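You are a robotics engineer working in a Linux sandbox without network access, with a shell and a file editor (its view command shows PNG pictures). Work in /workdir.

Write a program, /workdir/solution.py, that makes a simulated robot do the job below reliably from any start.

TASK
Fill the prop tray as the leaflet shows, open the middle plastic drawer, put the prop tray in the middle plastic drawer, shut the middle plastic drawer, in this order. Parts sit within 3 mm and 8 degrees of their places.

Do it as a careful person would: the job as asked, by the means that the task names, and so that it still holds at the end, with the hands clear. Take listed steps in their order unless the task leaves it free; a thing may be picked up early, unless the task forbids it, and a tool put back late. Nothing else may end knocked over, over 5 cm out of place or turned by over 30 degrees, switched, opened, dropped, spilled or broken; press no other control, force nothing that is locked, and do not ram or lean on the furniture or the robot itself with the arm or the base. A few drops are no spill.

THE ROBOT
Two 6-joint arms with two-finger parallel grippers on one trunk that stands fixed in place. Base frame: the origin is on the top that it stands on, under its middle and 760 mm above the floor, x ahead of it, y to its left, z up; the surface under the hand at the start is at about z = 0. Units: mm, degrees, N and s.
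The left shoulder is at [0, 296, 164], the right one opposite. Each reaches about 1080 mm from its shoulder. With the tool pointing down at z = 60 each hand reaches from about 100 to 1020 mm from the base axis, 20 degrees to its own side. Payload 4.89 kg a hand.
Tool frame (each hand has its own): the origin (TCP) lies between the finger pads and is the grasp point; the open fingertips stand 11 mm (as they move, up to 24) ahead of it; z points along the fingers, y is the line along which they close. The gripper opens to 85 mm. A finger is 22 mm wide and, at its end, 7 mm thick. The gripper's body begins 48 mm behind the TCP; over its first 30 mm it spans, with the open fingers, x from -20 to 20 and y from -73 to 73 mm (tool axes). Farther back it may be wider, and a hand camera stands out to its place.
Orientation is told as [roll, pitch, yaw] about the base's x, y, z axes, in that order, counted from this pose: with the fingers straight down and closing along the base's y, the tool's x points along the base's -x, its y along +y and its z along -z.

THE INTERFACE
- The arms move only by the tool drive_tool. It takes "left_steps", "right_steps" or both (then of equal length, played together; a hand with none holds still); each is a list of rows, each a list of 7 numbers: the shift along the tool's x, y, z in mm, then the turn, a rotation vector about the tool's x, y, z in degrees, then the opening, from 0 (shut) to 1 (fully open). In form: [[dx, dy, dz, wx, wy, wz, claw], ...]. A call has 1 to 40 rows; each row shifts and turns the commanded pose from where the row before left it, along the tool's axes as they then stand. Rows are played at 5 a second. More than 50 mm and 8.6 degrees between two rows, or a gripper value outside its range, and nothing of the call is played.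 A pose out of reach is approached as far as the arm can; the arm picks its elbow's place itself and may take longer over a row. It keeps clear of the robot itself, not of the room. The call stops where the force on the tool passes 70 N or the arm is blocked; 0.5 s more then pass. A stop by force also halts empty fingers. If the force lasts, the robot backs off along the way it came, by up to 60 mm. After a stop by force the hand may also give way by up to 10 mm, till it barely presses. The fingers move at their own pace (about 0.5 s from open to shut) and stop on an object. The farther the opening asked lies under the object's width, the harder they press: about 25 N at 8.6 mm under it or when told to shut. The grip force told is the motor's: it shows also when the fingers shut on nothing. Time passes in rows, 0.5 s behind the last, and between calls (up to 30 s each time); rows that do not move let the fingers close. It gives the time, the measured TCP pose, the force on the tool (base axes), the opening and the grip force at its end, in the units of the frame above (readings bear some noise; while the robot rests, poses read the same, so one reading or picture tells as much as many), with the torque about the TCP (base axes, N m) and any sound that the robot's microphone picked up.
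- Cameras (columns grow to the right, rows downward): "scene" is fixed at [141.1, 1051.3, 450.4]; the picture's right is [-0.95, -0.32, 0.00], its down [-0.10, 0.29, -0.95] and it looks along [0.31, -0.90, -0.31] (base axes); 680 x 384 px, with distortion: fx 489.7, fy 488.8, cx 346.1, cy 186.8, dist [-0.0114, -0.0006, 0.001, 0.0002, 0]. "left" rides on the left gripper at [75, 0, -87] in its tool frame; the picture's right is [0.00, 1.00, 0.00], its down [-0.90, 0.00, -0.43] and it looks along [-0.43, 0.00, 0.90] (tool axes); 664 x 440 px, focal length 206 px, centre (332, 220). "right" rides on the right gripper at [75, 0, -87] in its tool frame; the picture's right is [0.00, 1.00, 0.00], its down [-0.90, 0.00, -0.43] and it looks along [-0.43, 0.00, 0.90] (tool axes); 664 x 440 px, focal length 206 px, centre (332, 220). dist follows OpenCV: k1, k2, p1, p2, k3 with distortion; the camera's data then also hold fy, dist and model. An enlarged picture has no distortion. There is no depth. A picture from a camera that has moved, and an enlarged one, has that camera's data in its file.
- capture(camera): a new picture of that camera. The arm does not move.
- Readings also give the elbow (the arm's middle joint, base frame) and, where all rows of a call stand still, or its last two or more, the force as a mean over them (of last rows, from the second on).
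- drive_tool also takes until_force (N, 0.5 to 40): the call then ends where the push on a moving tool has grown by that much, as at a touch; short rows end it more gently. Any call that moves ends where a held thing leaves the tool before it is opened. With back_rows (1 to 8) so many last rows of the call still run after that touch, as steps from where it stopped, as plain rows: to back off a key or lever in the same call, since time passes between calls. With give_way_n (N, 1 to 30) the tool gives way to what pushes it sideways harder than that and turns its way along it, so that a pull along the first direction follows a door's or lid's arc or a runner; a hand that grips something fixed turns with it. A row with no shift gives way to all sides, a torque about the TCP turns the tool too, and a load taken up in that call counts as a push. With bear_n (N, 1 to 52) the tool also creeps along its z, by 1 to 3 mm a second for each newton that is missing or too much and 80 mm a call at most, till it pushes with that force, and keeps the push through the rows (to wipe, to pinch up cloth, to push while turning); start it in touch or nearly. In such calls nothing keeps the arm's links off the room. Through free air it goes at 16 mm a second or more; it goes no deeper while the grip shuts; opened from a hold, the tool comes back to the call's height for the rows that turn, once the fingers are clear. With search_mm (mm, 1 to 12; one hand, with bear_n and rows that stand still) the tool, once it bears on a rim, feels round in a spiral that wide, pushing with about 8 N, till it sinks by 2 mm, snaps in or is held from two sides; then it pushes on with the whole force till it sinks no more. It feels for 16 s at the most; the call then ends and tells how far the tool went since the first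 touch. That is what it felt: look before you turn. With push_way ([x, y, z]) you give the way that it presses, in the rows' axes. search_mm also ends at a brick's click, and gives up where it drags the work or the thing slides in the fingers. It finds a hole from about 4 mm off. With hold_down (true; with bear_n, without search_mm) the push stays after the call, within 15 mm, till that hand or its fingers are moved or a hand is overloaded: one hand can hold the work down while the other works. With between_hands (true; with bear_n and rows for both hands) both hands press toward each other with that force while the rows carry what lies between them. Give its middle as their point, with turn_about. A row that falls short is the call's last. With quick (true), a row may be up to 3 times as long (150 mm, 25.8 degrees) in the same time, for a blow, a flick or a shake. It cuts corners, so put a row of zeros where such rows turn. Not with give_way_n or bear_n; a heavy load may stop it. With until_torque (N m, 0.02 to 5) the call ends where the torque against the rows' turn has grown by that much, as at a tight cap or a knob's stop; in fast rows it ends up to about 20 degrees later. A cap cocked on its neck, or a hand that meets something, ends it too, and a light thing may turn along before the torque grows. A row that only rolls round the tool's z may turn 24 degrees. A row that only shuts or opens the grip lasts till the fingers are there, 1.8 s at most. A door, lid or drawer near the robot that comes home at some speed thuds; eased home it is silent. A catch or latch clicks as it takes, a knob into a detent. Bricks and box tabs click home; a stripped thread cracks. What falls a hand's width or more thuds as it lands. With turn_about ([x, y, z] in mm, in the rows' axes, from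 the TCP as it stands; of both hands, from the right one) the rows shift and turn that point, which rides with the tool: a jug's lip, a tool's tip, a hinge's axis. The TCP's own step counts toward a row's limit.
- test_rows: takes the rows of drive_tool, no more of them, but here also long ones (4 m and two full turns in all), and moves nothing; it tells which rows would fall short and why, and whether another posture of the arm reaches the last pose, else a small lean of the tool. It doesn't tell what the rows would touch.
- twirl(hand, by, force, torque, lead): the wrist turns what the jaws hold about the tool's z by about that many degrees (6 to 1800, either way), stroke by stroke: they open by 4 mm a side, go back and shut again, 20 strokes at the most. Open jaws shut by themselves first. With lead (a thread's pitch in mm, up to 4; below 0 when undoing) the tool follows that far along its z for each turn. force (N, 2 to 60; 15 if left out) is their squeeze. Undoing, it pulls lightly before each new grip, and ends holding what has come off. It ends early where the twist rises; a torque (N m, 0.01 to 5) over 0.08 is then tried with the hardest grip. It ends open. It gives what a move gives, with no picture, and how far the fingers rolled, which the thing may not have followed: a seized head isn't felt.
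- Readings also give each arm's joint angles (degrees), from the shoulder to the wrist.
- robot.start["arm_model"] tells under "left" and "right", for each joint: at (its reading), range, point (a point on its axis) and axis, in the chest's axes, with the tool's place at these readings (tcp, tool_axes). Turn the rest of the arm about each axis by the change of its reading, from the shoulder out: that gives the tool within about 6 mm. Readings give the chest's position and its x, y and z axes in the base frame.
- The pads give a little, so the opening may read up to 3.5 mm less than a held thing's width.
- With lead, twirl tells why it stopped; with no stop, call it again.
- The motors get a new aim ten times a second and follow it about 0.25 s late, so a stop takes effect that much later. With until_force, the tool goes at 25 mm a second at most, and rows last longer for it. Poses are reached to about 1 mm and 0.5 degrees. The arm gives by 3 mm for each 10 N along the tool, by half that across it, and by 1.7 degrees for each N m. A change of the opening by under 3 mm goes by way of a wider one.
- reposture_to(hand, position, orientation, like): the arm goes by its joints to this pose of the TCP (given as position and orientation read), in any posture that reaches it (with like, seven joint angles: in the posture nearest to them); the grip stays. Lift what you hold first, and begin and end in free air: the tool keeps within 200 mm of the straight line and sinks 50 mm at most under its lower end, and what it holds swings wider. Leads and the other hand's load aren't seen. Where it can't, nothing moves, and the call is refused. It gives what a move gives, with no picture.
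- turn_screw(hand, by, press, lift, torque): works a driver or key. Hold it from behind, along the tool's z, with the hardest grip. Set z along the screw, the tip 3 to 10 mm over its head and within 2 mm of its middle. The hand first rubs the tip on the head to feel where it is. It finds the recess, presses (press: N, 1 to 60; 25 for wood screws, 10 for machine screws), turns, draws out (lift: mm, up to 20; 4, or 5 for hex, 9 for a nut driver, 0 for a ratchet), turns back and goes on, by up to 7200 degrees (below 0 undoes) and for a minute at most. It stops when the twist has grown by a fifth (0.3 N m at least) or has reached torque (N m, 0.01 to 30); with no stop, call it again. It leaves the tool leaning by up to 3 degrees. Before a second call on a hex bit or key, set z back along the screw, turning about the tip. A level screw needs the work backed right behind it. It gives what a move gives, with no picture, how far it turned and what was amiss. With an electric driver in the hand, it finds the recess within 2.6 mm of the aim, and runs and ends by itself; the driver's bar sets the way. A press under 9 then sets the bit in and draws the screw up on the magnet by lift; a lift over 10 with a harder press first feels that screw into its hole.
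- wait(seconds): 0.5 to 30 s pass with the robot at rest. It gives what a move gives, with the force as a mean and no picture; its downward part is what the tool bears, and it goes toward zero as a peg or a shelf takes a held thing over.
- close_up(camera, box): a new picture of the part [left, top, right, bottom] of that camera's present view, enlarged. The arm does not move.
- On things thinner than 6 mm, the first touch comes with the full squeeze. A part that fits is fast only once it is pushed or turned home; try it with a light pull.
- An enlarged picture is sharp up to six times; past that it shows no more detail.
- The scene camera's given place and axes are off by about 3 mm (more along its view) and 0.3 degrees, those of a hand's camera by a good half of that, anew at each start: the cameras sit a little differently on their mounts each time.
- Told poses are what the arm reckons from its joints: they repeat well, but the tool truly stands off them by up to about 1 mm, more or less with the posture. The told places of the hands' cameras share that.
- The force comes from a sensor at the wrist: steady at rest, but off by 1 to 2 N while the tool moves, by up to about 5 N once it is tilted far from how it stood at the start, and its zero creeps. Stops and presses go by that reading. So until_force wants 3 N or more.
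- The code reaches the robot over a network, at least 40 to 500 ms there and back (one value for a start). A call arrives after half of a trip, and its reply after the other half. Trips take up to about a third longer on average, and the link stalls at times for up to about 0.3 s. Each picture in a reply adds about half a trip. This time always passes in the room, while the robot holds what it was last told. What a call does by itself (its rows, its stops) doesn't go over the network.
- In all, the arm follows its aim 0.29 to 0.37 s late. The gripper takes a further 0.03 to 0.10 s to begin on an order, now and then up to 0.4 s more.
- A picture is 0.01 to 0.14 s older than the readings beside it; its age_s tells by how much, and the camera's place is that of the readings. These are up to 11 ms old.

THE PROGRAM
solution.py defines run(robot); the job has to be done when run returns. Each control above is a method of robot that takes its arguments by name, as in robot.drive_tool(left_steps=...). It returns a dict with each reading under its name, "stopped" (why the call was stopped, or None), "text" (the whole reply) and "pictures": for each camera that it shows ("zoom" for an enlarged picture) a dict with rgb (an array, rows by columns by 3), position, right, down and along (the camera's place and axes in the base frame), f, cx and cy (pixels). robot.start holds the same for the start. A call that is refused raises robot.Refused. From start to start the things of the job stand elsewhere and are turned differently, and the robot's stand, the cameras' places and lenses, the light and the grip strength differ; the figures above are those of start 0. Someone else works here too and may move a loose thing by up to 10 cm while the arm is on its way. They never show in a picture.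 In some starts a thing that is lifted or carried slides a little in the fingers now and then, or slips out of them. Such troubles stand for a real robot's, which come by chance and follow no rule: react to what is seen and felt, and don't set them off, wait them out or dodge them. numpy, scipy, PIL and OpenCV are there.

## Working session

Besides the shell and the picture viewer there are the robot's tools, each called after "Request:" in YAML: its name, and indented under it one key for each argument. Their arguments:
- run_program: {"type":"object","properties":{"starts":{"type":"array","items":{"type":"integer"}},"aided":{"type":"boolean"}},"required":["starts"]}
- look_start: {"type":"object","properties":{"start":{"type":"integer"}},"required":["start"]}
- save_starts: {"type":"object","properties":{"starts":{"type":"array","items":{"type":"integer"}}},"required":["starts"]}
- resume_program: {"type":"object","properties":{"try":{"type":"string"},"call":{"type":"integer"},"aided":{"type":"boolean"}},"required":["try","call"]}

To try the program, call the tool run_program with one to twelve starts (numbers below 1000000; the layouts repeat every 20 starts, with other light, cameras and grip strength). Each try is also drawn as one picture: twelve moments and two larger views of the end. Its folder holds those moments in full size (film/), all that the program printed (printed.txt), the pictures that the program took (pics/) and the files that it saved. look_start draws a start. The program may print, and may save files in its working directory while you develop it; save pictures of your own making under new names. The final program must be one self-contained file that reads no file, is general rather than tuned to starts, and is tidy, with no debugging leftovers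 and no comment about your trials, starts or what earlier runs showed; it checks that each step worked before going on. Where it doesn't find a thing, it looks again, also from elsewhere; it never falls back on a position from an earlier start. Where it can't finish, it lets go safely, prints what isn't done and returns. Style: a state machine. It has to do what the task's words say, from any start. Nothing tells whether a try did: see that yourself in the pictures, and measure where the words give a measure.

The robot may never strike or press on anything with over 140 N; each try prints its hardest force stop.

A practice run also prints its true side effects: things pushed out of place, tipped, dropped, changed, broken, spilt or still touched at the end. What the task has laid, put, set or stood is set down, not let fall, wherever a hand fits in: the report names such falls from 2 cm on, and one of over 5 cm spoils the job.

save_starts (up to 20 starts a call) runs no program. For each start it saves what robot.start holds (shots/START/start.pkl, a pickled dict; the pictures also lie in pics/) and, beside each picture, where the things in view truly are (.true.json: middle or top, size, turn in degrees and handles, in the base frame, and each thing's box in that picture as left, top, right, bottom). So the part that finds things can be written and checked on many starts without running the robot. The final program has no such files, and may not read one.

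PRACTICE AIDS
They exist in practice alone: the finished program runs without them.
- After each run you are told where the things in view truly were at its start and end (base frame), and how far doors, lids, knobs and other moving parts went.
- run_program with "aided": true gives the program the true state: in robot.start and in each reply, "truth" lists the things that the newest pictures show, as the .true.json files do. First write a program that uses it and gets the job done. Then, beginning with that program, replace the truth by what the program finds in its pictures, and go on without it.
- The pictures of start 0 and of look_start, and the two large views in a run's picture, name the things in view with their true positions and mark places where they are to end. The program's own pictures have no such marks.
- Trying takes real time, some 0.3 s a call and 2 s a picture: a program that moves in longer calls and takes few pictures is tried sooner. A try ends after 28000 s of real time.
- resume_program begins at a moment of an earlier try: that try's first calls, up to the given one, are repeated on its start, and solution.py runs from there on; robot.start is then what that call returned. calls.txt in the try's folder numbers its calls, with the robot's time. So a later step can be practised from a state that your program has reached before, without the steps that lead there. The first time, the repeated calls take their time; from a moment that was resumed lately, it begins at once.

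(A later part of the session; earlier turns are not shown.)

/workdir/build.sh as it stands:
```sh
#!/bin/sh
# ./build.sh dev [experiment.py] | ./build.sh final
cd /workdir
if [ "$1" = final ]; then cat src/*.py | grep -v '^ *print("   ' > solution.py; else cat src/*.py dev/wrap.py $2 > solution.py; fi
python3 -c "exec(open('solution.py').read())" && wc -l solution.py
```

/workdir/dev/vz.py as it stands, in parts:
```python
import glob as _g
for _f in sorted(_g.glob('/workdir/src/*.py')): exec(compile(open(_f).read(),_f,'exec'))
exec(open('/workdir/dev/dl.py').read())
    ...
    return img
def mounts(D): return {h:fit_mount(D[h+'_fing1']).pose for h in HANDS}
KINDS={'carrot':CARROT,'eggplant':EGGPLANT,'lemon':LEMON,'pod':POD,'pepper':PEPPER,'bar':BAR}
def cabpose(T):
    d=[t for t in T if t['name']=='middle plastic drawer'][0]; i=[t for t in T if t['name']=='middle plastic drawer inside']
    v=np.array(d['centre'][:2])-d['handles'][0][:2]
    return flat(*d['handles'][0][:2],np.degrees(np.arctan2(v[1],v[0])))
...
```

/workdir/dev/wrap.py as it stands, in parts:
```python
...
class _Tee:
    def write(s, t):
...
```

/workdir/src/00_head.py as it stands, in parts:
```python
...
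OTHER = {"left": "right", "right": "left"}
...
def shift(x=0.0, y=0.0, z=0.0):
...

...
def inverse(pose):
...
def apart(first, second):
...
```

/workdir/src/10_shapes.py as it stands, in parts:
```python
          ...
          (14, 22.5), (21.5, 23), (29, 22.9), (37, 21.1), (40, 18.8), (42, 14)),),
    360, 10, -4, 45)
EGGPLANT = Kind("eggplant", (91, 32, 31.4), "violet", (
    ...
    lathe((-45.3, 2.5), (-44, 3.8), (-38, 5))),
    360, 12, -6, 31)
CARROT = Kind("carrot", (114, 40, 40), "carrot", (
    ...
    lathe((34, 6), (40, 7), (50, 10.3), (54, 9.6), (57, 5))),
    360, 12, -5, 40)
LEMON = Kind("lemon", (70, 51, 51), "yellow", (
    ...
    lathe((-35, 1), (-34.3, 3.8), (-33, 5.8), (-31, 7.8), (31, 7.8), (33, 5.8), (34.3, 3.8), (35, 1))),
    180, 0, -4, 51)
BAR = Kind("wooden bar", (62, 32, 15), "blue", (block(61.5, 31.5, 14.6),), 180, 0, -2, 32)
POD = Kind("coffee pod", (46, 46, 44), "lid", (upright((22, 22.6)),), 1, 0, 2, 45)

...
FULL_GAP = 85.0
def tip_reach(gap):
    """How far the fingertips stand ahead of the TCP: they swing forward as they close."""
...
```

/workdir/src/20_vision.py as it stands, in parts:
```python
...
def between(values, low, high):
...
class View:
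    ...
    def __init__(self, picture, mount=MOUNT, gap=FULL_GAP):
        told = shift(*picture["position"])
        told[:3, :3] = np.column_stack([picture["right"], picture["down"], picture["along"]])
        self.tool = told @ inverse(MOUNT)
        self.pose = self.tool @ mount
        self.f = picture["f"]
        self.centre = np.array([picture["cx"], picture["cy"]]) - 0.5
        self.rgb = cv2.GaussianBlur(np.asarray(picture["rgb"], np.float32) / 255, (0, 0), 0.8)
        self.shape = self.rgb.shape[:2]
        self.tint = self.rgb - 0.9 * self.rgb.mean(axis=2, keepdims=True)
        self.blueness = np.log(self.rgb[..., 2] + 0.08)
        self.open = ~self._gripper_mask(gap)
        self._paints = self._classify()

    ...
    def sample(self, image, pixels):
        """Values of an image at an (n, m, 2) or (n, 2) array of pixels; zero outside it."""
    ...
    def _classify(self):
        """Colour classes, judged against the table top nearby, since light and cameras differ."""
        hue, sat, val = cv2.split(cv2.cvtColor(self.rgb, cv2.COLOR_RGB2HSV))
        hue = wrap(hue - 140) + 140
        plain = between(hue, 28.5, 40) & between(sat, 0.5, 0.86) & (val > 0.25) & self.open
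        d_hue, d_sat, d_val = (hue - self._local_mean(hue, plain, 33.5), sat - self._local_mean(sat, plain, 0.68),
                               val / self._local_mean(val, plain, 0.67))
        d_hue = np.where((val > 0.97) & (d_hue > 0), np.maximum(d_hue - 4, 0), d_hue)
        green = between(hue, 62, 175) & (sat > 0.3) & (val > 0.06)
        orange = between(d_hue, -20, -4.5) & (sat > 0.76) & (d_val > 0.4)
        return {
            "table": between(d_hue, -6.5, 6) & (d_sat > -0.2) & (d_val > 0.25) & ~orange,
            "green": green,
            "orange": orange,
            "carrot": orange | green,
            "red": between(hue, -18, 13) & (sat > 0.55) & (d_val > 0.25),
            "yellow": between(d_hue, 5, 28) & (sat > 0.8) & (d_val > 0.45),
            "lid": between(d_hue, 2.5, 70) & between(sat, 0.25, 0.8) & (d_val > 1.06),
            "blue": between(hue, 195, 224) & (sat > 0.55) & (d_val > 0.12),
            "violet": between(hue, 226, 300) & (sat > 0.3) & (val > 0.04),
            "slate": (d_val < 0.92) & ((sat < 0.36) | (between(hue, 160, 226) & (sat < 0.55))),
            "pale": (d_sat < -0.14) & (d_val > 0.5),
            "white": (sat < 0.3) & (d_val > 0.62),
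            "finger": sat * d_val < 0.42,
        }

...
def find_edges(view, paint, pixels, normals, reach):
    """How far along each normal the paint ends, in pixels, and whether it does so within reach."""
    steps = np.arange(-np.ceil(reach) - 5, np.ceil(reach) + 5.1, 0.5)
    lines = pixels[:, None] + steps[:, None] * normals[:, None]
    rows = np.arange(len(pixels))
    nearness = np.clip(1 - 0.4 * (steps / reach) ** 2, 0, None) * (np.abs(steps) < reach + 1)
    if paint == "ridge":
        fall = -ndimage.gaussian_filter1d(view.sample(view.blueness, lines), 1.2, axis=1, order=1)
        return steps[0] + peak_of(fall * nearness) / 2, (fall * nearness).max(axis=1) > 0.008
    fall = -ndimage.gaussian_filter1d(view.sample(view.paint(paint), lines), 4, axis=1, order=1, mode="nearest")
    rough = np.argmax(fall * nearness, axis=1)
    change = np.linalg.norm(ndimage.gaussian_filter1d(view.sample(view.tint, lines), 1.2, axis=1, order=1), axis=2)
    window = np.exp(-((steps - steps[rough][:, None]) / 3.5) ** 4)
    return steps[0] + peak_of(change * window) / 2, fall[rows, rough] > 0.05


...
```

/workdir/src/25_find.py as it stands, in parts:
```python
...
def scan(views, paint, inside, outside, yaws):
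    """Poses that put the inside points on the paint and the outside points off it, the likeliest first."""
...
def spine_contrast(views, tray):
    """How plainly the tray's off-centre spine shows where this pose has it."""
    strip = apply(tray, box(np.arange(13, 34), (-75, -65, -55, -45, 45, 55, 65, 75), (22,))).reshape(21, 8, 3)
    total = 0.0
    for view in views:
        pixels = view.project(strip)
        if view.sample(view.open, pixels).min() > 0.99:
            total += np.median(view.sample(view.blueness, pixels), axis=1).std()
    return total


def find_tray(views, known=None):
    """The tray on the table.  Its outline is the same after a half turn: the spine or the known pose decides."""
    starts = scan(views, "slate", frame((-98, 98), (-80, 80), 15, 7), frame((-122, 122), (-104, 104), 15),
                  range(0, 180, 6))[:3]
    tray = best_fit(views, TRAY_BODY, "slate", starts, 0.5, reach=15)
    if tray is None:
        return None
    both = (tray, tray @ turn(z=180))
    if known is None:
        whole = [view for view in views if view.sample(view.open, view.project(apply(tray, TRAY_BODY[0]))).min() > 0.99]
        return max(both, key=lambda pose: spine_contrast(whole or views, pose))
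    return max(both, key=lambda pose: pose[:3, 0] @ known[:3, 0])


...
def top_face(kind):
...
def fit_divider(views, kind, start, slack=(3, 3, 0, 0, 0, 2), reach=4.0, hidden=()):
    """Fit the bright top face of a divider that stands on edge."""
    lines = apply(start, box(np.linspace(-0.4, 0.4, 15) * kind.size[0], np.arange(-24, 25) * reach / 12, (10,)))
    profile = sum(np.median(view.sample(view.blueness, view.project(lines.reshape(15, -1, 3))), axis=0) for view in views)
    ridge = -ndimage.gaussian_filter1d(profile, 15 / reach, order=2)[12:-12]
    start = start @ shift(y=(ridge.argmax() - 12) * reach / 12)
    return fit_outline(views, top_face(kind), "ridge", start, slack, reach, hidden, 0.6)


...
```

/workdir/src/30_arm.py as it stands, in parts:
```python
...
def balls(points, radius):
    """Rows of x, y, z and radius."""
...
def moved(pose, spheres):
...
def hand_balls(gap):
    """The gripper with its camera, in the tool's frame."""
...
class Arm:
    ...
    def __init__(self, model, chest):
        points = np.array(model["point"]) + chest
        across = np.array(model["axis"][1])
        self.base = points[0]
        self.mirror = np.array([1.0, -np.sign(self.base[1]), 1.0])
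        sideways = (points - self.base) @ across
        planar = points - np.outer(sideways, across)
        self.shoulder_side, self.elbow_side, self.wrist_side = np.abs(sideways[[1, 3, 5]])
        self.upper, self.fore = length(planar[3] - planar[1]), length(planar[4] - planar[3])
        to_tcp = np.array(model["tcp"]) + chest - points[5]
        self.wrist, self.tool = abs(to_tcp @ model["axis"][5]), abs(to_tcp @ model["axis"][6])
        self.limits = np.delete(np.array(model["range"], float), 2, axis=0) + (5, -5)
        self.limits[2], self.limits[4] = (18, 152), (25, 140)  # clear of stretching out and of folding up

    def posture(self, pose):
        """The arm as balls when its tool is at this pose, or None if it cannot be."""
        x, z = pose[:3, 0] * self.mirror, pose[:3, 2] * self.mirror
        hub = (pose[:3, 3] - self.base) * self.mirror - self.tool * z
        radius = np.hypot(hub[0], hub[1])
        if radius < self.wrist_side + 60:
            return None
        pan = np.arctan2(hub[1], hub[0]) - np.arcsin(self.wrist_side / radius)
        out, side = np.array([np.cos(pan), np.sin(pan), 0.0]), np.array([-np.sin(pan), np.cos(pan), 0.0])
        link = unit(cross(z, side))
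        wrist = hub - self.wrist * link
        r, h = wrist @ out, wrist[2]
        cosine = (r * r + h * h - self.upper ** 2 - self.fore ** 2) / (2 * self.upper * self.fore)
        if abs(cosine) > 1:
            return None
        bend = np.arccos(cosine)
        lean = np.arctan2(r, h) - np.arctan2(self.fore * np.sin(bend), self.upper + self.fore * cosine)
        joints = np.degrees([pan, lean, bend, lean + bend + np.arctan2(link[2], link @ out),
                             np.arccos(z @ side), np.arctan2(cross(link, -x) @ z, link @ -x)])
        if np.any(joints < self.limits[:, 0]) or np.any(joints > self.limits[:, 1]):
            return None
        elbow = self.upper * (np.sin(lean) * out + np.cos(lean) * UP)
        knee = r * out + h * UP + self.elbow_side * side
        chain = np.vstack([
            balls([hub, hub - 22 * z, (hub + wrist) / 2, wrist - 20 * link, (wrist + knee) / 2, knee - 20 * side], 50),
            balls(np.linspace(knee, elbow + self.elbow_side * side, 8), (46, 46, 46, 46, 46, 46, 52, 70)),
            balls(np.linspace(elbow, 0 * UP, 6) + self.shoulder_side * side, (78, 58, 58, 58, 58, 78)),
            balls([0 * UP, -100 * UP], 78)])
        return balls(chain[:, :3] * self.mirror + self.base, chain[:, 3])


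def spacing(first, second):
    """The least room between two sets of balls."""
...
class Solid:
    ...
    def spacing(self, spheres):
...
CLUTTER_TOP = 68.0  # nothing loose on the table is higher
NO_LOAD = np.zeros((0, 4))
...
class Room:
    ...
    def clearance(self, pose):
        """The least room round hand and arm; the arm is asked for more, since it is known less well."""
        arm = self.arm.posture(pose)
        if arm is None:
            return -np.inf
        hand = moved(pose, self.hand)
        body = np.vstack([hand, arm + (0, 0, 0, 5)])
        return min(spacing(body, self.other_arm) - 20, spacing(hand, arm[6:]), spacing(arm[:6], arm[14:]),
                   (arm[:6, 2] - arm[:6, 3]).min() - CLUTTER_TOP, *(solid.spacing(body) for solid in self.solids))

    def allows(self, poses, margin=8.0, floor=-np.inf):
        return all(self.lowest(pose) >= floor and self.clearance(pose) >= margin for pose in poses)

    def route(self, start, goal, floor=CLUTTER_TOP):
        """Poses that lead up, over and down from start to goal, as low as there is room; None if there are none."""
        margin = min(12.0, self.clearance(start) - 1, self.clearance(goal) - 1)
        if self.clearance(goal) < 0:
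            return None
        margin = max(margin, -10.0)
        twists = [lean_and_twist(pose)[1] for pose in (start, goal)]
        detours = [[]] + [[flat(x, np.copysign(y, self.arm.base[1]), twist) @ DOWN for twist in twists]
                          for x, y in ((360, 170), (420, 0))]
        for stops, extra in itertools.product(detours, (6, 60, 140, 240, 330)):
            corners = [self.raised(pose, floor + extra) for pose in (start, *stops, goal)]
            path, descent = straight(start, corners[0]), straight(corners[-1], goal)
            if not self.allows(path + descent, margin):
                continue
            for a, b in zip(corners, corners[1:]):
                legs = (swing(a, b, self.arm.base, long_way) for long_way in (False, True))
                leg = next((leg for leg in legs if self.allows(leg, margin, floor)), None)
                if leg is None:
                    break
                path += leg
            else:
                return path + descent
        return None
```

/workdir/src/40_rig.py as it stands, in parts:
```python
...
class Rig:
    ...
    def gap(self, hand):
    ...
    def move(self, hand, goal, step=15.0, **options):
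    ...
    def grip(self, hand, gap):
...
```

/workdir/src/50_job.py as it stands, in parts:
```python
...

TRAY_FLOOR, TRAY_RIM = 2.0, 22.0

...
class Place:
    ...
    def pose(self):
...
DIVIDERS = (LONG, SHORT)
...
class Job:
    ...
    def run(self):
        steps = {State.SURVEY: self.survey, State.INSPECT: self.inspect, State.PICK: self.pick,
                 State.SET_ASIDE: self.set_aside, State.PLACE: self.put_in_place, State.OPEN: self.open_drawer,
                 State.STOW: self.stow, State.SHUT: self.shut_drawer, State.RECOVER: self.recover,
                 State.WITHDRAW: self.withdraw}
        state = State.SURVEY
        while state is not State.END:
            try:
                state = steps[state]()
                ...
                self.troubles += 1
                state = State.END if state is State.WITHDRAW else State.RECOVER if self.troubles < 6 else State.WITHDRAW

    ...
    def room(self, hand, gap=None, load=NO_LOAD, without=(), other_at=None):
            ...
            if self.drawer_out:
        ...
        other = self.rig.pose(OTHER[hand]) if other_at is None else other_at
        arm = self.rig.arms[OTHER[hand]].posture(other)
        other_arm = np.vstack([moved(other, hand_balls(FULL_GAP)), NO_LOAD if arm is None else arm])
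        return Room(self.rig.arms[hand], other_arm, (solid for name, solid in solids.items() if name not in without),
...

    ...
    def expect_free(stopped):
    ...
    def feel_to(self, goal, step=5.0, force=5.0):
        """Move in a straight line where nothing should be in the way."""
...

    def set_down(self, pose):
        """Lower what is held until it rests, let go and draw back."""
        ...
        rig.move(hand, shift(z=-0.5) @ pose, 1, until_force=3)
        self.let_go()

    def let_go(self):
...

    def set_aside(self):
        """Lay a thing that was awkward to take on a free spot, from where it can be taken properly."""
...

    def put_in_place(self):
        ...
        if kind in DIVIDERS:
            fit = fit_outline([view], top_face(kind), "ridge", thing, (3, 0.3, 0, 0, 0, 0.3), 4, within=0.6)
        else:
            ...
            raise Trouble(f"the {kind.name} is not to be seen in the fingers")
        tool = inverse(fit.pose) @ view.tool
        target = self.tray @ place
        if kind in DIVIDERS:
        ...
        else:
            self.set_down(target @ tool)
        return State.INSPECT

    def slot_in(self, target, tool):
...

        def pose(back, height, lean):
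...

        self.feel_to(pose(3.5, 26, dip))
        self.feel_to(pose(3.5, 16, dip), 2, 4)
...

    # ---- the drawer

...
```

```bash
cd /workdir && cat > dev/ed.py <<'E'
import glob
def sub(old,new):
    hits=[f for f in sorted(glob.glob('/workdir/src/*.py')) if old in open(f).read()]
    assert len(hits)==1 and open(hits[0]).read().count(old)==1,(hits,old)
    s=open(hits[0]).read(); open(hits[0],'w').write(s.replace(old,new))
def span(a,b,new):
    hits=[f for f in sorted(glob.glob('/workdir/src/*.py')) if a in open(f).read()]
    assert len(hits)==1 and open(hits[0]).read().count(a)==1,(hits,a)
    s=open(hits[0]).read(); i=s.index(a); j=s.index(b,i+1) if b else len(s); open(hits[0],'w').write(s[:i]+new+s[j:])
E
python3 - <<'E'
exec(open('/workdir/dev/ed.py').read())
span('''        self.limits = np.delete''','''        x, z = pose[:3, 0]''','''        self.limits = np.delete(np.array(model["range"], float), 2, axis=0) + (2, -2)
        self.limits[2, 0], self.limits[4] = 10, (20, 145)  # short of stretching out and of folding the wrist up

    def posture(self, pose):
        """The arm as balls with its tool at this pose, and the least travel left in a joint; None if out of reach."""
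''')
sub('''        if np.any(joints < self.limits[:, 0]) or np.any(joints > self.limits[:, 1]):
            return None
''','''        travel = min((joints - self.limits[:, 0]).min(), (self.limits[:, 1] - joints).min())
''')
sub("return balls(chain[:, :3] * self.mirror + self.base, chain[:, 3])","return balls(chain[:, :3] * self.mirror + self.base, chain[:, 3]), travel")
sub("radius < self.wrist_side + 60","radius < self.wrist_side + 30")
span('''        arm = self.arm.posture(pose)
''','''    def allows''','''        posture = self.arm.posture(pose)
        if posture is None:
            return -np.inf
        (arm, travel), hand = posture, moved(pose, self.hand)
        body = np.vstack([hand, arm + (0, 0, 0, 5)])
        return min(3 * travel, spacing(body, self.other_arm) - 20, spacing(hand, arm[6:]), spacing(arm[:6], arm[14:]),
                   (arm[:6, 2] - arm[:6, 3]).min() - CLUTTER_TOP, *(solid.spacing(body) for solid in self.solids))

''')
span('''        margin = min(12.0, self.clearance(start)''','''        twists = ''','''        if self.clearance(goal) < 0:
            return None
        tightest = min(self.clearance(start), self.clearance(goal), 24.0)
        margin = max(min(tightest / 2, tightest - 2), -15.0)
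''')
sub('''        arm = self.rig.arms[OTHER[hand]].posture(other)
        other_arm = np.vstack([moved(other, hand_balls(FULL_GAP)), NO_LOAD if arm is None else arm])''','''        posture = self.rig.arms[OTHER[hand]].posture(other)
        other_arm = np.vstack([moved(other, hand_balls(FULL_GAP)), posture[0] if posture else NO_LOAD])''')
sub("TRAY_FLOOR, TRAY_RIM = 2.0, 22.0","TRAY_FLOOR, TRAY_RIM = 4.0, 22.0")
sub("360, 10, -4, 45)","360, 6, -3, 42.6)")
sub("360, 12, -6, 31)","360, 12, -3.5, 31.3)")
sub("360, 12, -5, 40)","360, -7, -5.5, 36.5)")
sub("180, 0, -4, 51)","180, 0, -5, 51)")
sub("180, 0, -2, 32)","180, 0, 1.5, 32)")
sub("1, 0, 2, 45)","1, 0, 0, 45)")
sub('''between(sat, 0.25, 0.8) & (d_val > 1.06),''','''between(sat, 0.25, 0.8) & ((d_val > 1.06) | between(d_hue, 7, 35)),''')
sub('''        return {
            "table": between(d_hue, -6.5, 6) & (d_sat > -0.2) & (d_val > 0.25) & ~orange,
            "green": green,
            "orange": orange,
''','''        table = between(d_hue, -6.5, 6) & (d_sat > -0.2) & (d_val > 0.25) & ~orange
        return {
            "table": table,
            "thing": ~table,
''')
sub('''starts = scan(views, "slate", frame''','''starts = scan(views, "thing", frame''')
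sub('''    if paint == "ridge":
        fall = -ndimage.gaussian_filter1d(view.sample(view.blueness, lines), 1.2, axis=1, order=1)''','''    if paint in view.shades:
        fall = -ndimage.gaussian_filter1d(view.sample(view.shades[paint], lines), 1.2, axis=1, order=1)''')
sub("self.blueness = np.log(self.rgb[..., 2] + 0.08)",'''self.shades = {"redness": np.log(self.rgb[..., 0] + 0.08), "blueness": np.log(self.rgb[..., 2] + 0.08)}''')
sub("view.sample(view.blueness, pixels)",'view.sample(view.shades["blueness"], pixels)')
sub("view.sample(view.blueness, view.project",'view.sample(view.shades["blueness"], view.project')
sub('top_face(kind), "ridge", start','top_face(kind), "blueness", start')
sub('''top_face(kind), "ridge", thing, (3, 0.3, 0, 0, 0, 0.3), 4, within=0.6)''','''kind.hulls, "redness", thing, (10, 0.3, 0, 0, 0, 0.3), 5, within=0.6)''')
span("    def set_down(self","    def set_aside",'''    def come_down(self, pose, heights):
        """Go down to a pose in stages: each makes up for what the arm lagged behind in the one before."""
        for height in heights:
            self.feel_to(shift(z=height) @ pose)

    def set_down(self, pose):
        """Lower what is held until it rests, let go and draw back."""
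        rig, hand = self.rig, self.hand
        self.come_down(pose, (55, 26, 9))
        if rig.move(hand, shift(z=0.3) @ pose, 1.2, until_force=3):
            rig.move(hand, shift(z=0.8) @ rig.pose(hand))
        print("   set", (rig.pose(hand) - pose)[:3, 3])
        self.let_go(3.5)

    def let_go(self, wider):
        rig, hand = self.rig, self.hand
        rig.grip(hand, rig.gap(hand) + wider)
        self.grasp = None
        self.expect_free(rig.move(hand, rig.pose(hand) @ shift(z=-50), 7))

''')
sub('''            self.set_down(target @ tool)
''','''            pose = target @ tool
            lowest = 24.8 if rig.gap(hand) > 38 else 17.8  # or else the fingers, or their backs, meet the dividers
            self.set_down(shift(z=max(0, lowest + tip_reach(rig.gap(hand)) - pose[2, 3])) @ pose)
''')
sub('''        tool = inverse(fit.pose) @ view.tool
''','''        tool = inverse(fit.pose) @ view.tool if kind in DIVIDERS or apart(fit.pose, thing) > 2.5 else grasp.tool
''')
span("        self.feel_to(pose(3.5, 26, dip))","    # ---- the drawer",'''        self.come_down(pose(2, 0, dip), (45, 33, 24))
        self.feel_to(pose(2, 15, dip), 2, 4)
        self.expect_free(rig.move(hand, pose(0.7, 14.7, dip), 1))
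        self.expect_free(rig.move(hand, pose(-0.5, 14.4, dip), 1))
        self.feel_to(pose(-0.8, 8, dip), 1.5, 5)
        rig.move(hand, pose(-0.3, -2, 0), 1.2, until_force=6)
        depth = (rig.pose(hand) - pose(0, 0, 0))[2, 3]
        print("   depth", round(depth, 2))
        self.let_go(10)

''')
sub('''        self.let_go()
        self.tray = end''','''        self.let_go(12)
        self.tray = end''')
sub("self.troubles < 6","self.troubles < 7")
E
./build.sh dev
```

```text
1332 solution.py
```

Request:
run_program:
  starts: [0,1,3,5,6,7,10,13]
  aided: true

```text
start 0: the program ran to its end; ended at 274 s after 163 calls; force stops 0; side effects: none; picture: runs/008_start0/film.png
truly, at the start (base frame, mm): prop tray middle [292.0, 22.0, 28.0], turned 170.0 degrees; long divider middle [484.0, 82.0, 22.0], turned -101.0 degrees; long divider middle [528.0, 73.0, 22.0], turned -101.0 degrees; short divider middle [573.0, 64.0, 22.0], turned -101.0 degrees; toy carrot middle [343.0, -284.0, 20.0], turned -3.0 degrees; toy eggplant middle [344.0, -191.0, 16.0], turned 114.0 degrees; toy pepper middle [609.0, -140.0, 22.0], turned -140.0 degrees; toy lemon middle [268.0, -372.0, 25.0], turned -7.0 degrees; flat wooden bar middle [591.0, -305.0, 8.0], turned -85.0 degrees; coffee pod middle [404.0, -492.0, 22.0], turned 163.0 degrees; toy carrot middle [283.0, 416.0, 20.0], turned -27.0 degrees; toy eggplant middle [247.0, 270.0, 16.0], turned 145.0 degrees; toy lemon middle [358.0, 247.0, 25.0], turned 162.0 degrees; coffee pod middle [423.0, 375.0, 22.0], turned -47.0 degrees; middle plastic drawer middle [729.0, -578.0, 136.0], slid to 0.0 (shut 0.0, open 210.0); middle plastic drawer inside top [708.0, -535.0, 122.0], turned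 -154.0 degrees
truly, at the end (base frame, mm): prop tray middle [291.0, 22.0, 28.0], turned 170.0 degrees; long divider middle [336.0, 44.0, 14.0], turned -10.0 degrees; long divider middle [327.0, -12.0, 14.0], turned -10.0 degrees; short divider middle [422.0, 88.0, 10.0], turned -64.0 degrees; toy carrot middle [343.0, -284.0, 20.0], turned -3.0 degrees; toy eggplant middle [344.0, -191.0, 16.0], turned 114.0 degrees; toy pepper middle [609.0, -140.0, 22.0], turned -140.0 degrees; toy lemon middle [268.0, -372.0, 25.0], turned -7.0 degrees; flat wooden bar middle [591.0, -305.0, 8.0], turned -85.0 degrees; coffee pod middle [404.0, -492.0, 22.0], turned 163.0 degrees; toy carrot middle [283.0, 416.0, 20.0], turned -27.0 degrees; toy eggplant middle [247.0, 270.0, 16.0], turned 145.0 degrees; toy lemon middle [358.0, 247.0, 25.0], turned 162.0 degrees; coffee pod middle [423.0, 375.0, 22.0], turned -47.0 degrees; middle plastic drawer middle [729.0, -578.0, 136.0], slid to 0.0 (shut 0.0, open 210.0); middle plastic drawer inside top [708.0, -535.0, 122.0], turned -154.0 degrees
truly, parts that move: middle plastic drawer slides from 0 (shut) to 210 (open) mm: 0 at the start, 0 to 0 on the way, 0 at the end
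PLACE: stopped in row 13 (right hand): the held thing left the tool; the commanded pose is now the measured one
PICK: no short divider is in sight and in reach
PICK: no short divider is in sight and in reach
PICK: no short divider is in sight and in reach
PICK: no short divider is in sight and in reach
PICK: no short divider is in sight and in reach
PICK: no short divider is in sight and in reach

start 1: the program ran to its end; ended at 520 s after 252 calls; force stops 0; side effects: none; picture: runs/008_start1/film.png
truly, at the start (base frame, mm): prop tray middle [268.0, -95.0, 28.0], turned -82.0 degrees; long divider middle [429.0, -43.0, 22.0], turned -89.0 degrees; long divider middle [474.0, -42.0, 22.0], turned -89.0 degrees; short divider middle [519.0, -42.0, 22.0], turned -89.0 degrees; toy carrot middle [269.0, -419.0, 20.0], turned -13.0 degrees; toy eggplant middle [318.0, -262.0, 16.0], turned 171.0 degrees; toy pepper middle [569.0, -395.0, 22.0], turned -123.0 degrees; toy lemon middle [253.0, -513.0, 25.0], turned 116.0 degrees; flat wooden bar middle [545.0, -282.0, 8.0], turned -92.0 degrees; coffee pod middle [473.0, -625.0, 22.0], turned 22.0 degrees; toy carrot middle [399.0, 117.0, 20.0], turned -159.0 degrees; toy eggplant middle [397.0, 241.0, 16.0], turned -52.0 degrees; toy lemon middle [293.0, 241.0, 25.0], turned 95.0 degrees; coffee pod middle [283.0, 84.0, 22.0], turned -30.0 degrees; middle plastic drawer middle [732.0, -601.0, 136.0], slid to 0.0 (shut 0.0, open 210.0); middle plastic drawer inside top [694.0, -573.0, 122.0], turned -126.0 degrees
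truly, at the end (base frame, mm): prop tray middle [701.0, -578.0, 150.0], turned -126.0 degrees; long divider middle [702.0, -528.0, 137.0], turned -126.0 degrees; long divider middle [748.0, -561.0, 136.0], turned -126.0 degrees; short divider middle [641.0, -613.0, 136.0], turned -126.0 degrees; toy carrot middle [269.0, -419.0, 20.0], turned -13.0 degrees; toy eggplant middle [318.0, -262.0, 16.0], turned 171.0 degrees; toy pepper middle [772.0, -580.0, 149.0], turned -126.0 degrees; toy lemon middle [253.0, -513.0, 25.0], turned 116.0 degrees; flat wooden bar middle [666.0, -627.0, 134.0], turned -125.0 degrees; coffee pod middle [473.0, -625.0, 22.0], turned 22.0 degrees; toy carrot middle [682.0, -520.0, 146.0], turned -126.0 degrees; toy eggplant middle [730.0, -548.0, 142.0], turned -124.0 degrees; toy lemon middle [620.0, -597.0, 152.0], turned 54.0 degrees; coffee pod middle [711.0, -664.0, 149.0], turned -123.0 degrees; middle plastic drawer middle [736.0, -606.0, 136.0], slid to 3.8 (shut 0.0, open 210.0); marker cap middle [404.0, -413.0, 10.0], turned -124.0 degrees
truly, parts that move: middle plastic drawer slides from 0 (shut) to 210 (open) mm: 0 at the start, 0 to 210 on the way, 3.8 at the end
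PLACE: the coffee pod is not to be seen in the fingers

start 3: the program ran to its end; ended at 392 s after 205 calls; force stops 1, the hardest at 92 N; side effects: cabinet was pushed out of place; screwdriver small was pushed out of place; marker black was pushed out of place; picture: runs/008_start3/film.png
truly, at the start (base frame, mm): prop tray middle [290.0, -40.0, 28.0], turned -172.0 degrees; long divider middle [476.0, 4.0, 22.0], turned -92.0 degrees; long divider middle [521.0, 3.0, 22.0], turned -92.0 degrees; short divider middle [566.0, 1.0, 22.0], turned -92.0 degrees; toy carrot middle [287.0, -344.0, 20.0], turned -53.0 degrees; toy eggplant middle [254.0, -237.0, 16.0], turned -161.0 degrees; toy pepper middle [346.0, -478.0, 22.0], turned 112.0 degrees; toy lemon middle [485.0, -510.0, 25.0], turned 107.0 degrees; flat wooden bar middle [390.0, -192.0, 8.0], turned 115.0 degrees; coffee pod middle [609.0, -222.0, 22.0], turned 42.0 degrees; toy carrot middle [443.0, 194.0, 20.0], turned 25.0 degrees; toy eggplant middle [312.0, 186.0, 16.0], turned -134.0 degrees; toy lemon middle [385.0, 394.0, 25.0], turned -149.0 degrees; coffee pod middle [436.0, 283.0, 22.0], turned 87.0 degrees; middle plastic drawer middle [765.0, -529.0, 136.0], slid to 0.0 (shut 0.0, open 210.0); middle plastic drawer inside top [725.0, -503.0, 122.0], turned -123.0 degrees
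truly, at the end (base frame, mm): prop tray middle [289.0, -40.0, 28.0], turned -172.0 degrees; long divider middle [325.0, -6.0, 14.0], turned -172.0 degrees; long divider middle [334.0, -62.0, 14.0], turned -172.0 degrees; short divider middle [222.0, -22.0, 14.0], turned -172.0 degrees; toy carrot middle [287.0, -344.0, 20.0], turned -53.0 degrees; toy eggplant middle [254.0, -237.0, 16.0], turned -161.0 degrees; toy pepper middle [338.0, -92.0, 26.0], turned -172.0 degrees; toy lemon middle [450.0, -521.0, 25.0], turned 107.0 degrees; flat wooden bar middle [232.0, -48.0, 12.0], turned -172.0 degrees; toy carrot middle [318.0, 20.0, 24.0], turned -172.0 degrees; toy eggplant middle [330.0, -34.0, 20.0], turned -171.0 degrees; toy lemon middle [220.0, 8.0, 29.0], turned -171.0 degrees; coffee pod middle [235.0, -105.0, 26.0], turned 3.0 degrees; middle plastic drawer middle [568.0, -296.0, 120.0], slid to 3.2 (shut 0.0, open 210.0); top plastic drawer middle [562.0, -293.0, 200.0], slid to 1.6 (shut 0.0, open 210.0); small plastic cabinet middle [571.0, -298.0, 143.0], turned -122.0 degrees
truly, parts that move: middle plastic drawer slides from 0 (shut) to 210 (open) mm: 0 at the start, 0 to 3.2 on the way, 3.2 at the end; top plastic drawer slides from 0 (shut) to 210 (open) mm: 0 at the start, 0 to 1.6 on the way, 1.6 at the end
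STOW: stopped in row 11 (right hand): the force on the tool passed its limit at 92 N (the readings are from after the stop); the commanded pose is now the measured one

start 5: the program ran to its end; ended at 401 s after 212 calls; force stops 0; side effects: none; picture: runs/008_start5/film.png
truly, at the start (base frame, mm): prop tray middle [277.0, -7.0, 28.0], turned -132.0 degrees; long divider middle [458.0, 51.0, 22.0], turned -86.0 degrees; long divider middle [503.0, 54.0, 22.0], turned -86.0 degrees; short divider middle [548.0, 57.0, 22.0], turned -86.0 degrees; toy carrot middle [319.0, -376.0, 20.0], turned -4.0 degrees; toy eggplant middle [253.0, -190.0, 16.0], turned -16.0 degrees; toy pepper middle [584.0, -317.0, 22.0], turned -93.0 degrees; toy lemon middle [444.0, -429.0, 25.0], turned -179.0 degrees; flat wooden bar middle [581.0, -182.0, 8.0], turned -86.0 degrees; coffee pod middle [372.0, -261.0, 22.0], turned 126.0 degrees; toy carrot middle [361.0, 299.0, 20.0], turned 104.0 degrees; toy eggplant middle [468.0, 225.0, 16.0], turned 57.0 degrees; toy lemon middle [400.0, 493.0, 25.0], turned -75.0 degrees; coffee pod middle [248.0, 382.0, 22.0], turned -36.0 degrees; middle plastic drawer middle [748.0, -438.0, 136.0], slid to 0.0 (shut 0.0, open 210.0); top plastic drawer middle [748.0, -438.0, 216.0], slid to 0.0 (shut 0.0, open 210.0)
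truly, at the end (base frame, mm): prop tray middle [277.0, -7.0, 28.0], turned -131.0 degrees; long divider middle [282.0, 42.0, 14.0], turned -131.0 degrees; long divider middle [326.0, 5.0, 14.0], turned -131.0 degrees; short divider middle [214.0, -36.0, 14.0], turned -130.0 degrees; toy carrot middle [319.0, -376.0, 20.0], turned -4.0 degrees; toy eggplant middle [305.0, 23.0, 20.0], turned -131.0 degrees; toy pepper middle [584.0, -317.0, 22.0], turned -93.0 degrees; toy lemon middle [444.0, -429.0, 25.0], turned -179.0 degrees; flat wooden bar middle [581.0, -182.0, 8.0], turned -86.0 degrees; coffee pod middle [372.0, -261.0, 22.0], turned 126.0 degrees; toy carrot middle [361.0, 299.0, 20.0], turned 104.0 degrees; toy eggplant middle [468.0, 225.0, 16.0], turned 57.0 degrees; toy lemon middle [400.0, 493.0, 25.0], turned -75.0 degrees; coffee pod middle [248.0, 382.0, 22.0], turned -36.0 degrees; middle plastic drawer middle [748.0, -438.0, 136.0], slid to 0.0 (shut 0.0, open 210.0); middle plastic drawer inside top [711.0, -408.0, 122.0], turned -129.0 degrees
truly, parts that move: middle plastic drawer slides from 0 (shut) to 210 (open) mm: 0 at the start, 0 to 0 on the way, 0 at the end; top plastic drawer slides from 0 (shut) to 210 (open) mm: 0 at the start, 0 to 0 on the way, 0 at the end
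PLACE: stopped in row 5 (right hand): the force on the tool changed by as much as was asked; the commanded pose now lies on the row's line, as far along as the tool got
PICK: the pepper is not where it was
PICK: the pepper is not where it was
PICK: the pepper is not where it was
PICK: the pepper is not where it was
PICK: the pepper is not where it was
PICK: the pepper is not where it was

start 6: the program ran to its end; ended at 643 s after 330 calls; force stops 0; side effects: none; picture: runs/008_start6/film.png
truly, at the start (base frame, mm): prop tray middle [251.0, 74.0, 28.0], turned -57.0 degrees; long divider middle [454.0, 66.0, 22.0], turned -75.0 degrees; long divider middle [498.0, 77.0, 22.0], turned -75.0 degrees; short divider middle [541.0, 89.0, 22.0], turned -75.0 degrees; toy carrot middle [248.0, -282.0, 20.0], turned 98.0 degrees; toy eggplant middle [353.0, -167.0, 16.0], turned -57.0 degrees; toy pepper middle [579.0, -305.0, 22.0], turned -106.0 degrees; toy lemon middle [375.0, -400.0, 25.0], turned 46.0 degrees; flat wooden bar middle [643.0, -147.0, 8.0], turned -76.0 degrees; coffee pod middle [575.0, -134.0, 22.0], turned -2.0 degrees; toy carrot middle [241.0, 316.0, 20.0], turned -75.0 degrees; toy eggplant middle [448.0, 324.0, 16.0], turned -94.0 degrees; toy lemon middle [329.0, 294.0, 25.0], turned -102.0 degrees; coffee pod middle [303.0, 447.0, 22.0], turned 101.0 degrees; middle plastic drawer middle [807.0, -458.0, 136.0], slid to 0.0 (shut 0.0, open 210.0); middle plastic drawer inside top [788.0, -414.0, 122.0], turned -157.0 degrees
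truly, at the end (base frame, mm): prop tray middle [252.0, 72.0, 28.0], turned -57.0 degrees; long divider middle [205.0, 91.0, 14.0], turned -57.0 degrees; long divider middle [253.0, 122.0, 14.0], turned -57.0 degrees; short divider middle [263.0, 4.0, 14.0], turned -57.0 degrees; toy carrot middle [184.0, 76.0, 24.0], turned -57.0 degrees; toy eggplant middle [353.0, -167.0, 16.0], turned -57.0 degrees; toy pepper middle [280.0, 138.0, 26.0], turned -57.0 degrees; toy lemon middle [375.0, -400.0, 25.0], turned 46.0 degrees; flat wooden bar middle [285.0, 22.0, 12.0], turned -57.0 degrees; coffee pod middle [333.0, 50.0, 26.0], turned -46.0 degrees; toy carrot middle [241.0, 316.0, 20.0], turned -75.0 degrees; toy eggplant middle [231.0, 107.0, 20.0], turned -57.0 degrees; toy lemon middle [239.0, -12.0, 29.0], turned -56.0 degrees; coffee pod middle [303.0, 447.0, 22.0], turned 101.0 degrees; middle plastic drawer middle [808.0, -458.0, 136.0], slid to 0.0 (shut 0.0, open 210.0); middle plastic drawer inside top [789.0, -414.0, 122.0], turned -157.0 degrees
truly, parts that move: middle plastic drawer slides from 0 (shut) to 210 (open) mm: 0 at the start, 0 to 0.6 on the way, 0 at the end; top plastic drawer slides from 0 (shut) to 210 (open) mm: 0 at the start, 0 to 0.1 on the way, 0.1 at the end
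PICK: the fingers did not close on the carrot
PICK: stopped in row 12 (left hand): the force on the tool changed by as much as was asked; the commanded pose now lies on the row's line, as far along as the tool got
OPEN: the fingers missed the drawer's handle
OPEN: the fingers missed the drawer's handle
OPEN: the fingers missed the drawer's handle
OPEN: the fingers missed the drawer's handle
OPEN: the fingers missed the drawer's handle

start 7: the program ran to its end; ended at 379 s after 213 calls; force stops 0; side effects: none; picture: runs/008_start7/film.png
truly, at the start (base frame, mm): prop tray middle [313.0, 56.0, 28.0], turned 16.0 degrees; long divider middle [480.0, 65.0, 22.0], turned -90.0 degrees; long divider middle [525.0, 65.0, 22.0], turned -90.0 degrees; short divider middle [570.0, 65.0, 22.0], turned -90.0 degrees; toy carrot middle [330.0, -389.0, 20.0], turned -48.0 degrees; toy eggplant middle [249.0, -205.0, 16.0], turned 171.0 degrees; toy pepper middle [603.0, -158.0, 22.0], turned 144.0 degrees; toy lemon middle [321.0, -528.0, 25.0], turned 107.0 degrees; flat wooden bar middle [658.0, 125.0, 8.0], turned 45.0 degrees; coffee pod middle [497.0, -488.0, 22.0], turned 30.0 degrees; toy carrot middle [413.0, 462.0, 20.0], turned -176.0 degrees; toy eggplant middle [305.0, 203.0, 16.0], turned 1.0 degrees; toy lemon middle [297.0, 401.0, 25.0], turned -75.0 degrees; coffee pod middle [483.0, 391.0, 22.0], turned -165.0 degrees; middle plastic drawer middle [810.0, -465.0, 136.0], slid to 0.0 (shut 0.0, open 210.0); middle plastic drawer inside top [792.0, -421.0, 122.0], turned -157.0 degrees
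truly, at the end (base frame, mm): prop tray middle [310.0, 59.0, 28.0], turned 15.0 degrees; long divider middle [278.0, 21.0, 14.0], turned -165.0 degrees; long divider middle [263.0, 75.0, 14.0], turned -165.0 degrees; short divider middle [380.0, 49.0, 14.0], turned -165.0 degrees; toy carrot middle [330.0, -389.0, 20.0], turned -48.0 degrees; toy eggplant middle [249.0, -205.0, 16.0], turned 171.0 degrees; toy pepper middle [255.0, 105.0, 26.0], turned 15.0 degrees; toy lemon middle [321.0, -528.0, 25.0], turned 107.0 degrees; flat wooden bar middle [658.0, 125.0, 8.0], turned 45.0 degrees; coffee pod middle [497.0, -488.0, 22.0], turned 30.0 degrees; toy carrot middle [413.0, 462.0, 20.0], turned -176.0 degrees; toy eggplant middle [271.0, 50.0, 20.0], turned 16.0 degrees; toy lemon middle [297.0, 401.0, 25.0], turned -75.0 degrees; coffee pod middle [483.0, 391.0, 22.0], turned -165.0 degrees; middle plastic drawer middle [810.0, -465.0, 136.0], slid to 0.0 (shut 0.0, open 210.0); middle plastic drawer inside top [792.0, -421.0, 122.0], turned -157.0 degrees
truly, parts that move: middle plastic drawer slides from 0 (shut) to 210 (open) mm: 0 at the start, 0 to 0 on the way, 0 at the end
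PICK: no way for the left hand
PICK: no way for the left hand
PICK: no way for the left hand
PICK: no way for the left hand
PICK: no way for the left hand
PICK: no way for the left hand
PICK: no way for the left hand

start 10: the program ran to its end; ended at 452 s after 226 calls; force stops 0; side effects: none; picture: runs/008_start10/film.png
truly, at the start (base frame, mm): prop tray middle [302.0, -11.0, 28.0], turned 80.0 degrees; long divider middle [450.0, 14.0, 22.0], turned -88.0 degrees; long divider middle [495.0, 15.0, 22.0], turned -88.0 degrees; short divider middle [540.0, 16.0, 22.0], turned -88.0 degrees; toy carrot middle [378.0, -548.0, 20.0], turned 7.0 degrees; toy eggplant middle [377.0, -227.0, 16.0], turned 148.0 degrees; toy pepper middle [606.0, -292.0, 22.0], turned -115.0 degrees; toy lemon middle [511.0, -558.0, 25.0], turned -157.0 degrees; flat wooden bar middle [704.0, -5.0, 8.0], turned -13.0 degrees; coffee pod middle [468.0, -428.0, 22.0], turned 100.0 degrees; toy carrot middle [388.0, 189.0, 20.0], turned 101.0 degrees; toy eggplant middle [489.0, 183.0, 16.0], turned 18.0 degrees; toy lemon middle [278.0, 196.0, 25.0], turned 99.0 degrees; coffee pod middle [300.0, 378.0, 22.0], turned -159.0 degrees; middle plastic drawer middle [795.0, -481.0, 136.0], slid to 0.0 (shut 0.0, open 210.0); middle plastic drawer inside top [767.0, -442.0, 122.0], turned -144.0 degrees
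truly, at the end (base frame, mm): prop tray middle [771.0, -450.0, 150.0], turned -144.0 degrees; long divider middle [787.0, -402.0, 136.0], turned 36.0 degrees; long divider middle [821.0, -448.0, 136.0], turned 36.0 degrees; short divider middle [702.0, -465.0, 136.0], turned 36.0 degrees; toy carrot middle [378.0, -548.0, 20.0], turned 7.0 degrees; toy eggplant middle [808.0, -429.0, 142.0], turned -142.0 degrees; toy pepper middle [839.0, -465.0, 149.0], turned -140.0 degrees; toy lemon middle [511.0, -558.0, 25.0], turned -157.0 degrees; flat wooden bar middle [718.0, -488.0, 134.0], turned 36.0 degrees; coffee pod middle [758.0, -533.0, 149.0], turned 179.0 degrees; toy carrot middle [769.0, -383.0, 146.0], turned -138.0 degrees; toy eggplant middle [489.0, 183.0, 16.0], turned 18.0 degrees; toy lemon middle [685.0, -442.0, 152.0], turned -143.0 degrees; coffee pod middle [300.0, 378.0, 22.0], turned -159.0 degrees; middle plastic drawer middle [796.0, -487.0, 136.0], slid to 3.3 (shut 0.0, open 210.0); middle plastic drawer inside top [768.0, -449.0, 122.0], turned -144.0 degrees
truly, parts that move: middle plastic drawer slides from 0 (shut) to 210 (open) mm: 0 at the start, 0 to 210 on the way, 3.3 at the end; top plastic drawer slides from 0 (shut) to 210 (open) mm: 0 at the start, 0 to 0.2 on the way, 0.2 at the end

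start 13: the program ran to its end; ended at 291 s after 163 calls; force stops 0; side effects: none; picture: runs/008_start13/film.png
truly, at the start (base frame, mm): prop tray middle [292.0, 12.0, 28.0], turned -77.0 degrees; long divider middle [457.0, 72.0, 22.0], turned -88.0 degrees; long divider middle [502.0, 73.0, 22.0], turned -88.0 degrees; short divider middle [547.0, 74.0, 22.0], turned -88.0 degrees; toy carrot middle [251.0, -402.0, 20.0], turned -12.0 degrees; toy eggplant middle [269.0, -196.0, 16.0], turned -11.0 degrees; toy pepper middle [584.0, -301.0, 22.0], turned -95.0 degrees; toy lemon middle [355.0, -452.0, 25.0], turned 92.0 degrees; flat wooden bar middle [677.0, -235.0, 8.0], turned -135.0 degrees; coffee pod middle [476.0, -522.0, 22.0], turned 102.0 degrees; toy carrot middle [469.0, 357.0, 20.0], turned -172.0 degrees; toy eggplant middle [272.0, 220.0, 16.0], turned 24.0 degrees; toy lemon middle [375.0, 500.0, 25.0], turned -32.0 degrees; coffee pod middle [353.0, 318.0, 22.0], turned 66.0 degrees; middle plastic drawer middle [721.0, -554.0, 136.0], slid to 0.0 (shut 0.0, open 210.0); middle plastic drawer inside top [703.0, -509.0, 122.0], turned -158.0 degrees
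truly, at the end (base frame, mm): prop tray middle [294.0, 12.0, 28.0], turned -77.0 degrees; long divider middle [257.0, 46.0, 14.0], turned -77.0 degrees; long divider middle [313.0, 58.0, 14.0], turned -77.0 degrees; short divider middle [473.0, 57.0, 14.0], turned -71.0 degrees; toy carrot middle [251.0, -402.0, 20.0], turned -12.0 degrees; toy eggplant middle [269.0, -196.0, 16.0], turned -11.0 degrees; toy pepper middle [584.0, -301.0, 22.0], turned -95.0 degrees; toy lemon middle [355.0, -452.0, 25.0], turned 92.0 degrees; flat wooden bar middle [677.0, -235.0, 8.0], turned -135.0 degrees; coffee pod middle [476.0, -522.0, 22.0], turned 102.0 degrees; toy carrot middle [469.0, 357.0, 20.0], turned -172.0 degrees; toy eggplant middle [272.0, 220.0, 16.0], turned 24.0 degrees; toy lemon middle [375.0, 500.0, 25.0], turned -32.0 degrees; coffee pod middle [353.0, 318.0, 22.0], turned 66.0 degrees; middle plastic drawer middle [721.0, -554.0, 136.0], slid to 0.0 (shut 0.0, open 210.0); middle plastic drawer inside top [703.0, -509.0, 122.0], turned -158.0 degrees
truly, parts that move: middle plastic drawer slides from 0 (shut) to 210 (open) mm: 0 at the start, 0 to 0 on the way, 0 at the end
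PLACE: stopped in row 10 (right hand): the held thing left the tool; the commanded pose is now the measured one
PICK: no short divider is in sight and in reach
PICK: no short divider is in sight and in reach
PICK: no short divider is in sight and in reach
PICK: no short divider is in sight and in reach
PICK: no short divider is in sight and in reach
PICK: no short divider is in sight and in reach
```

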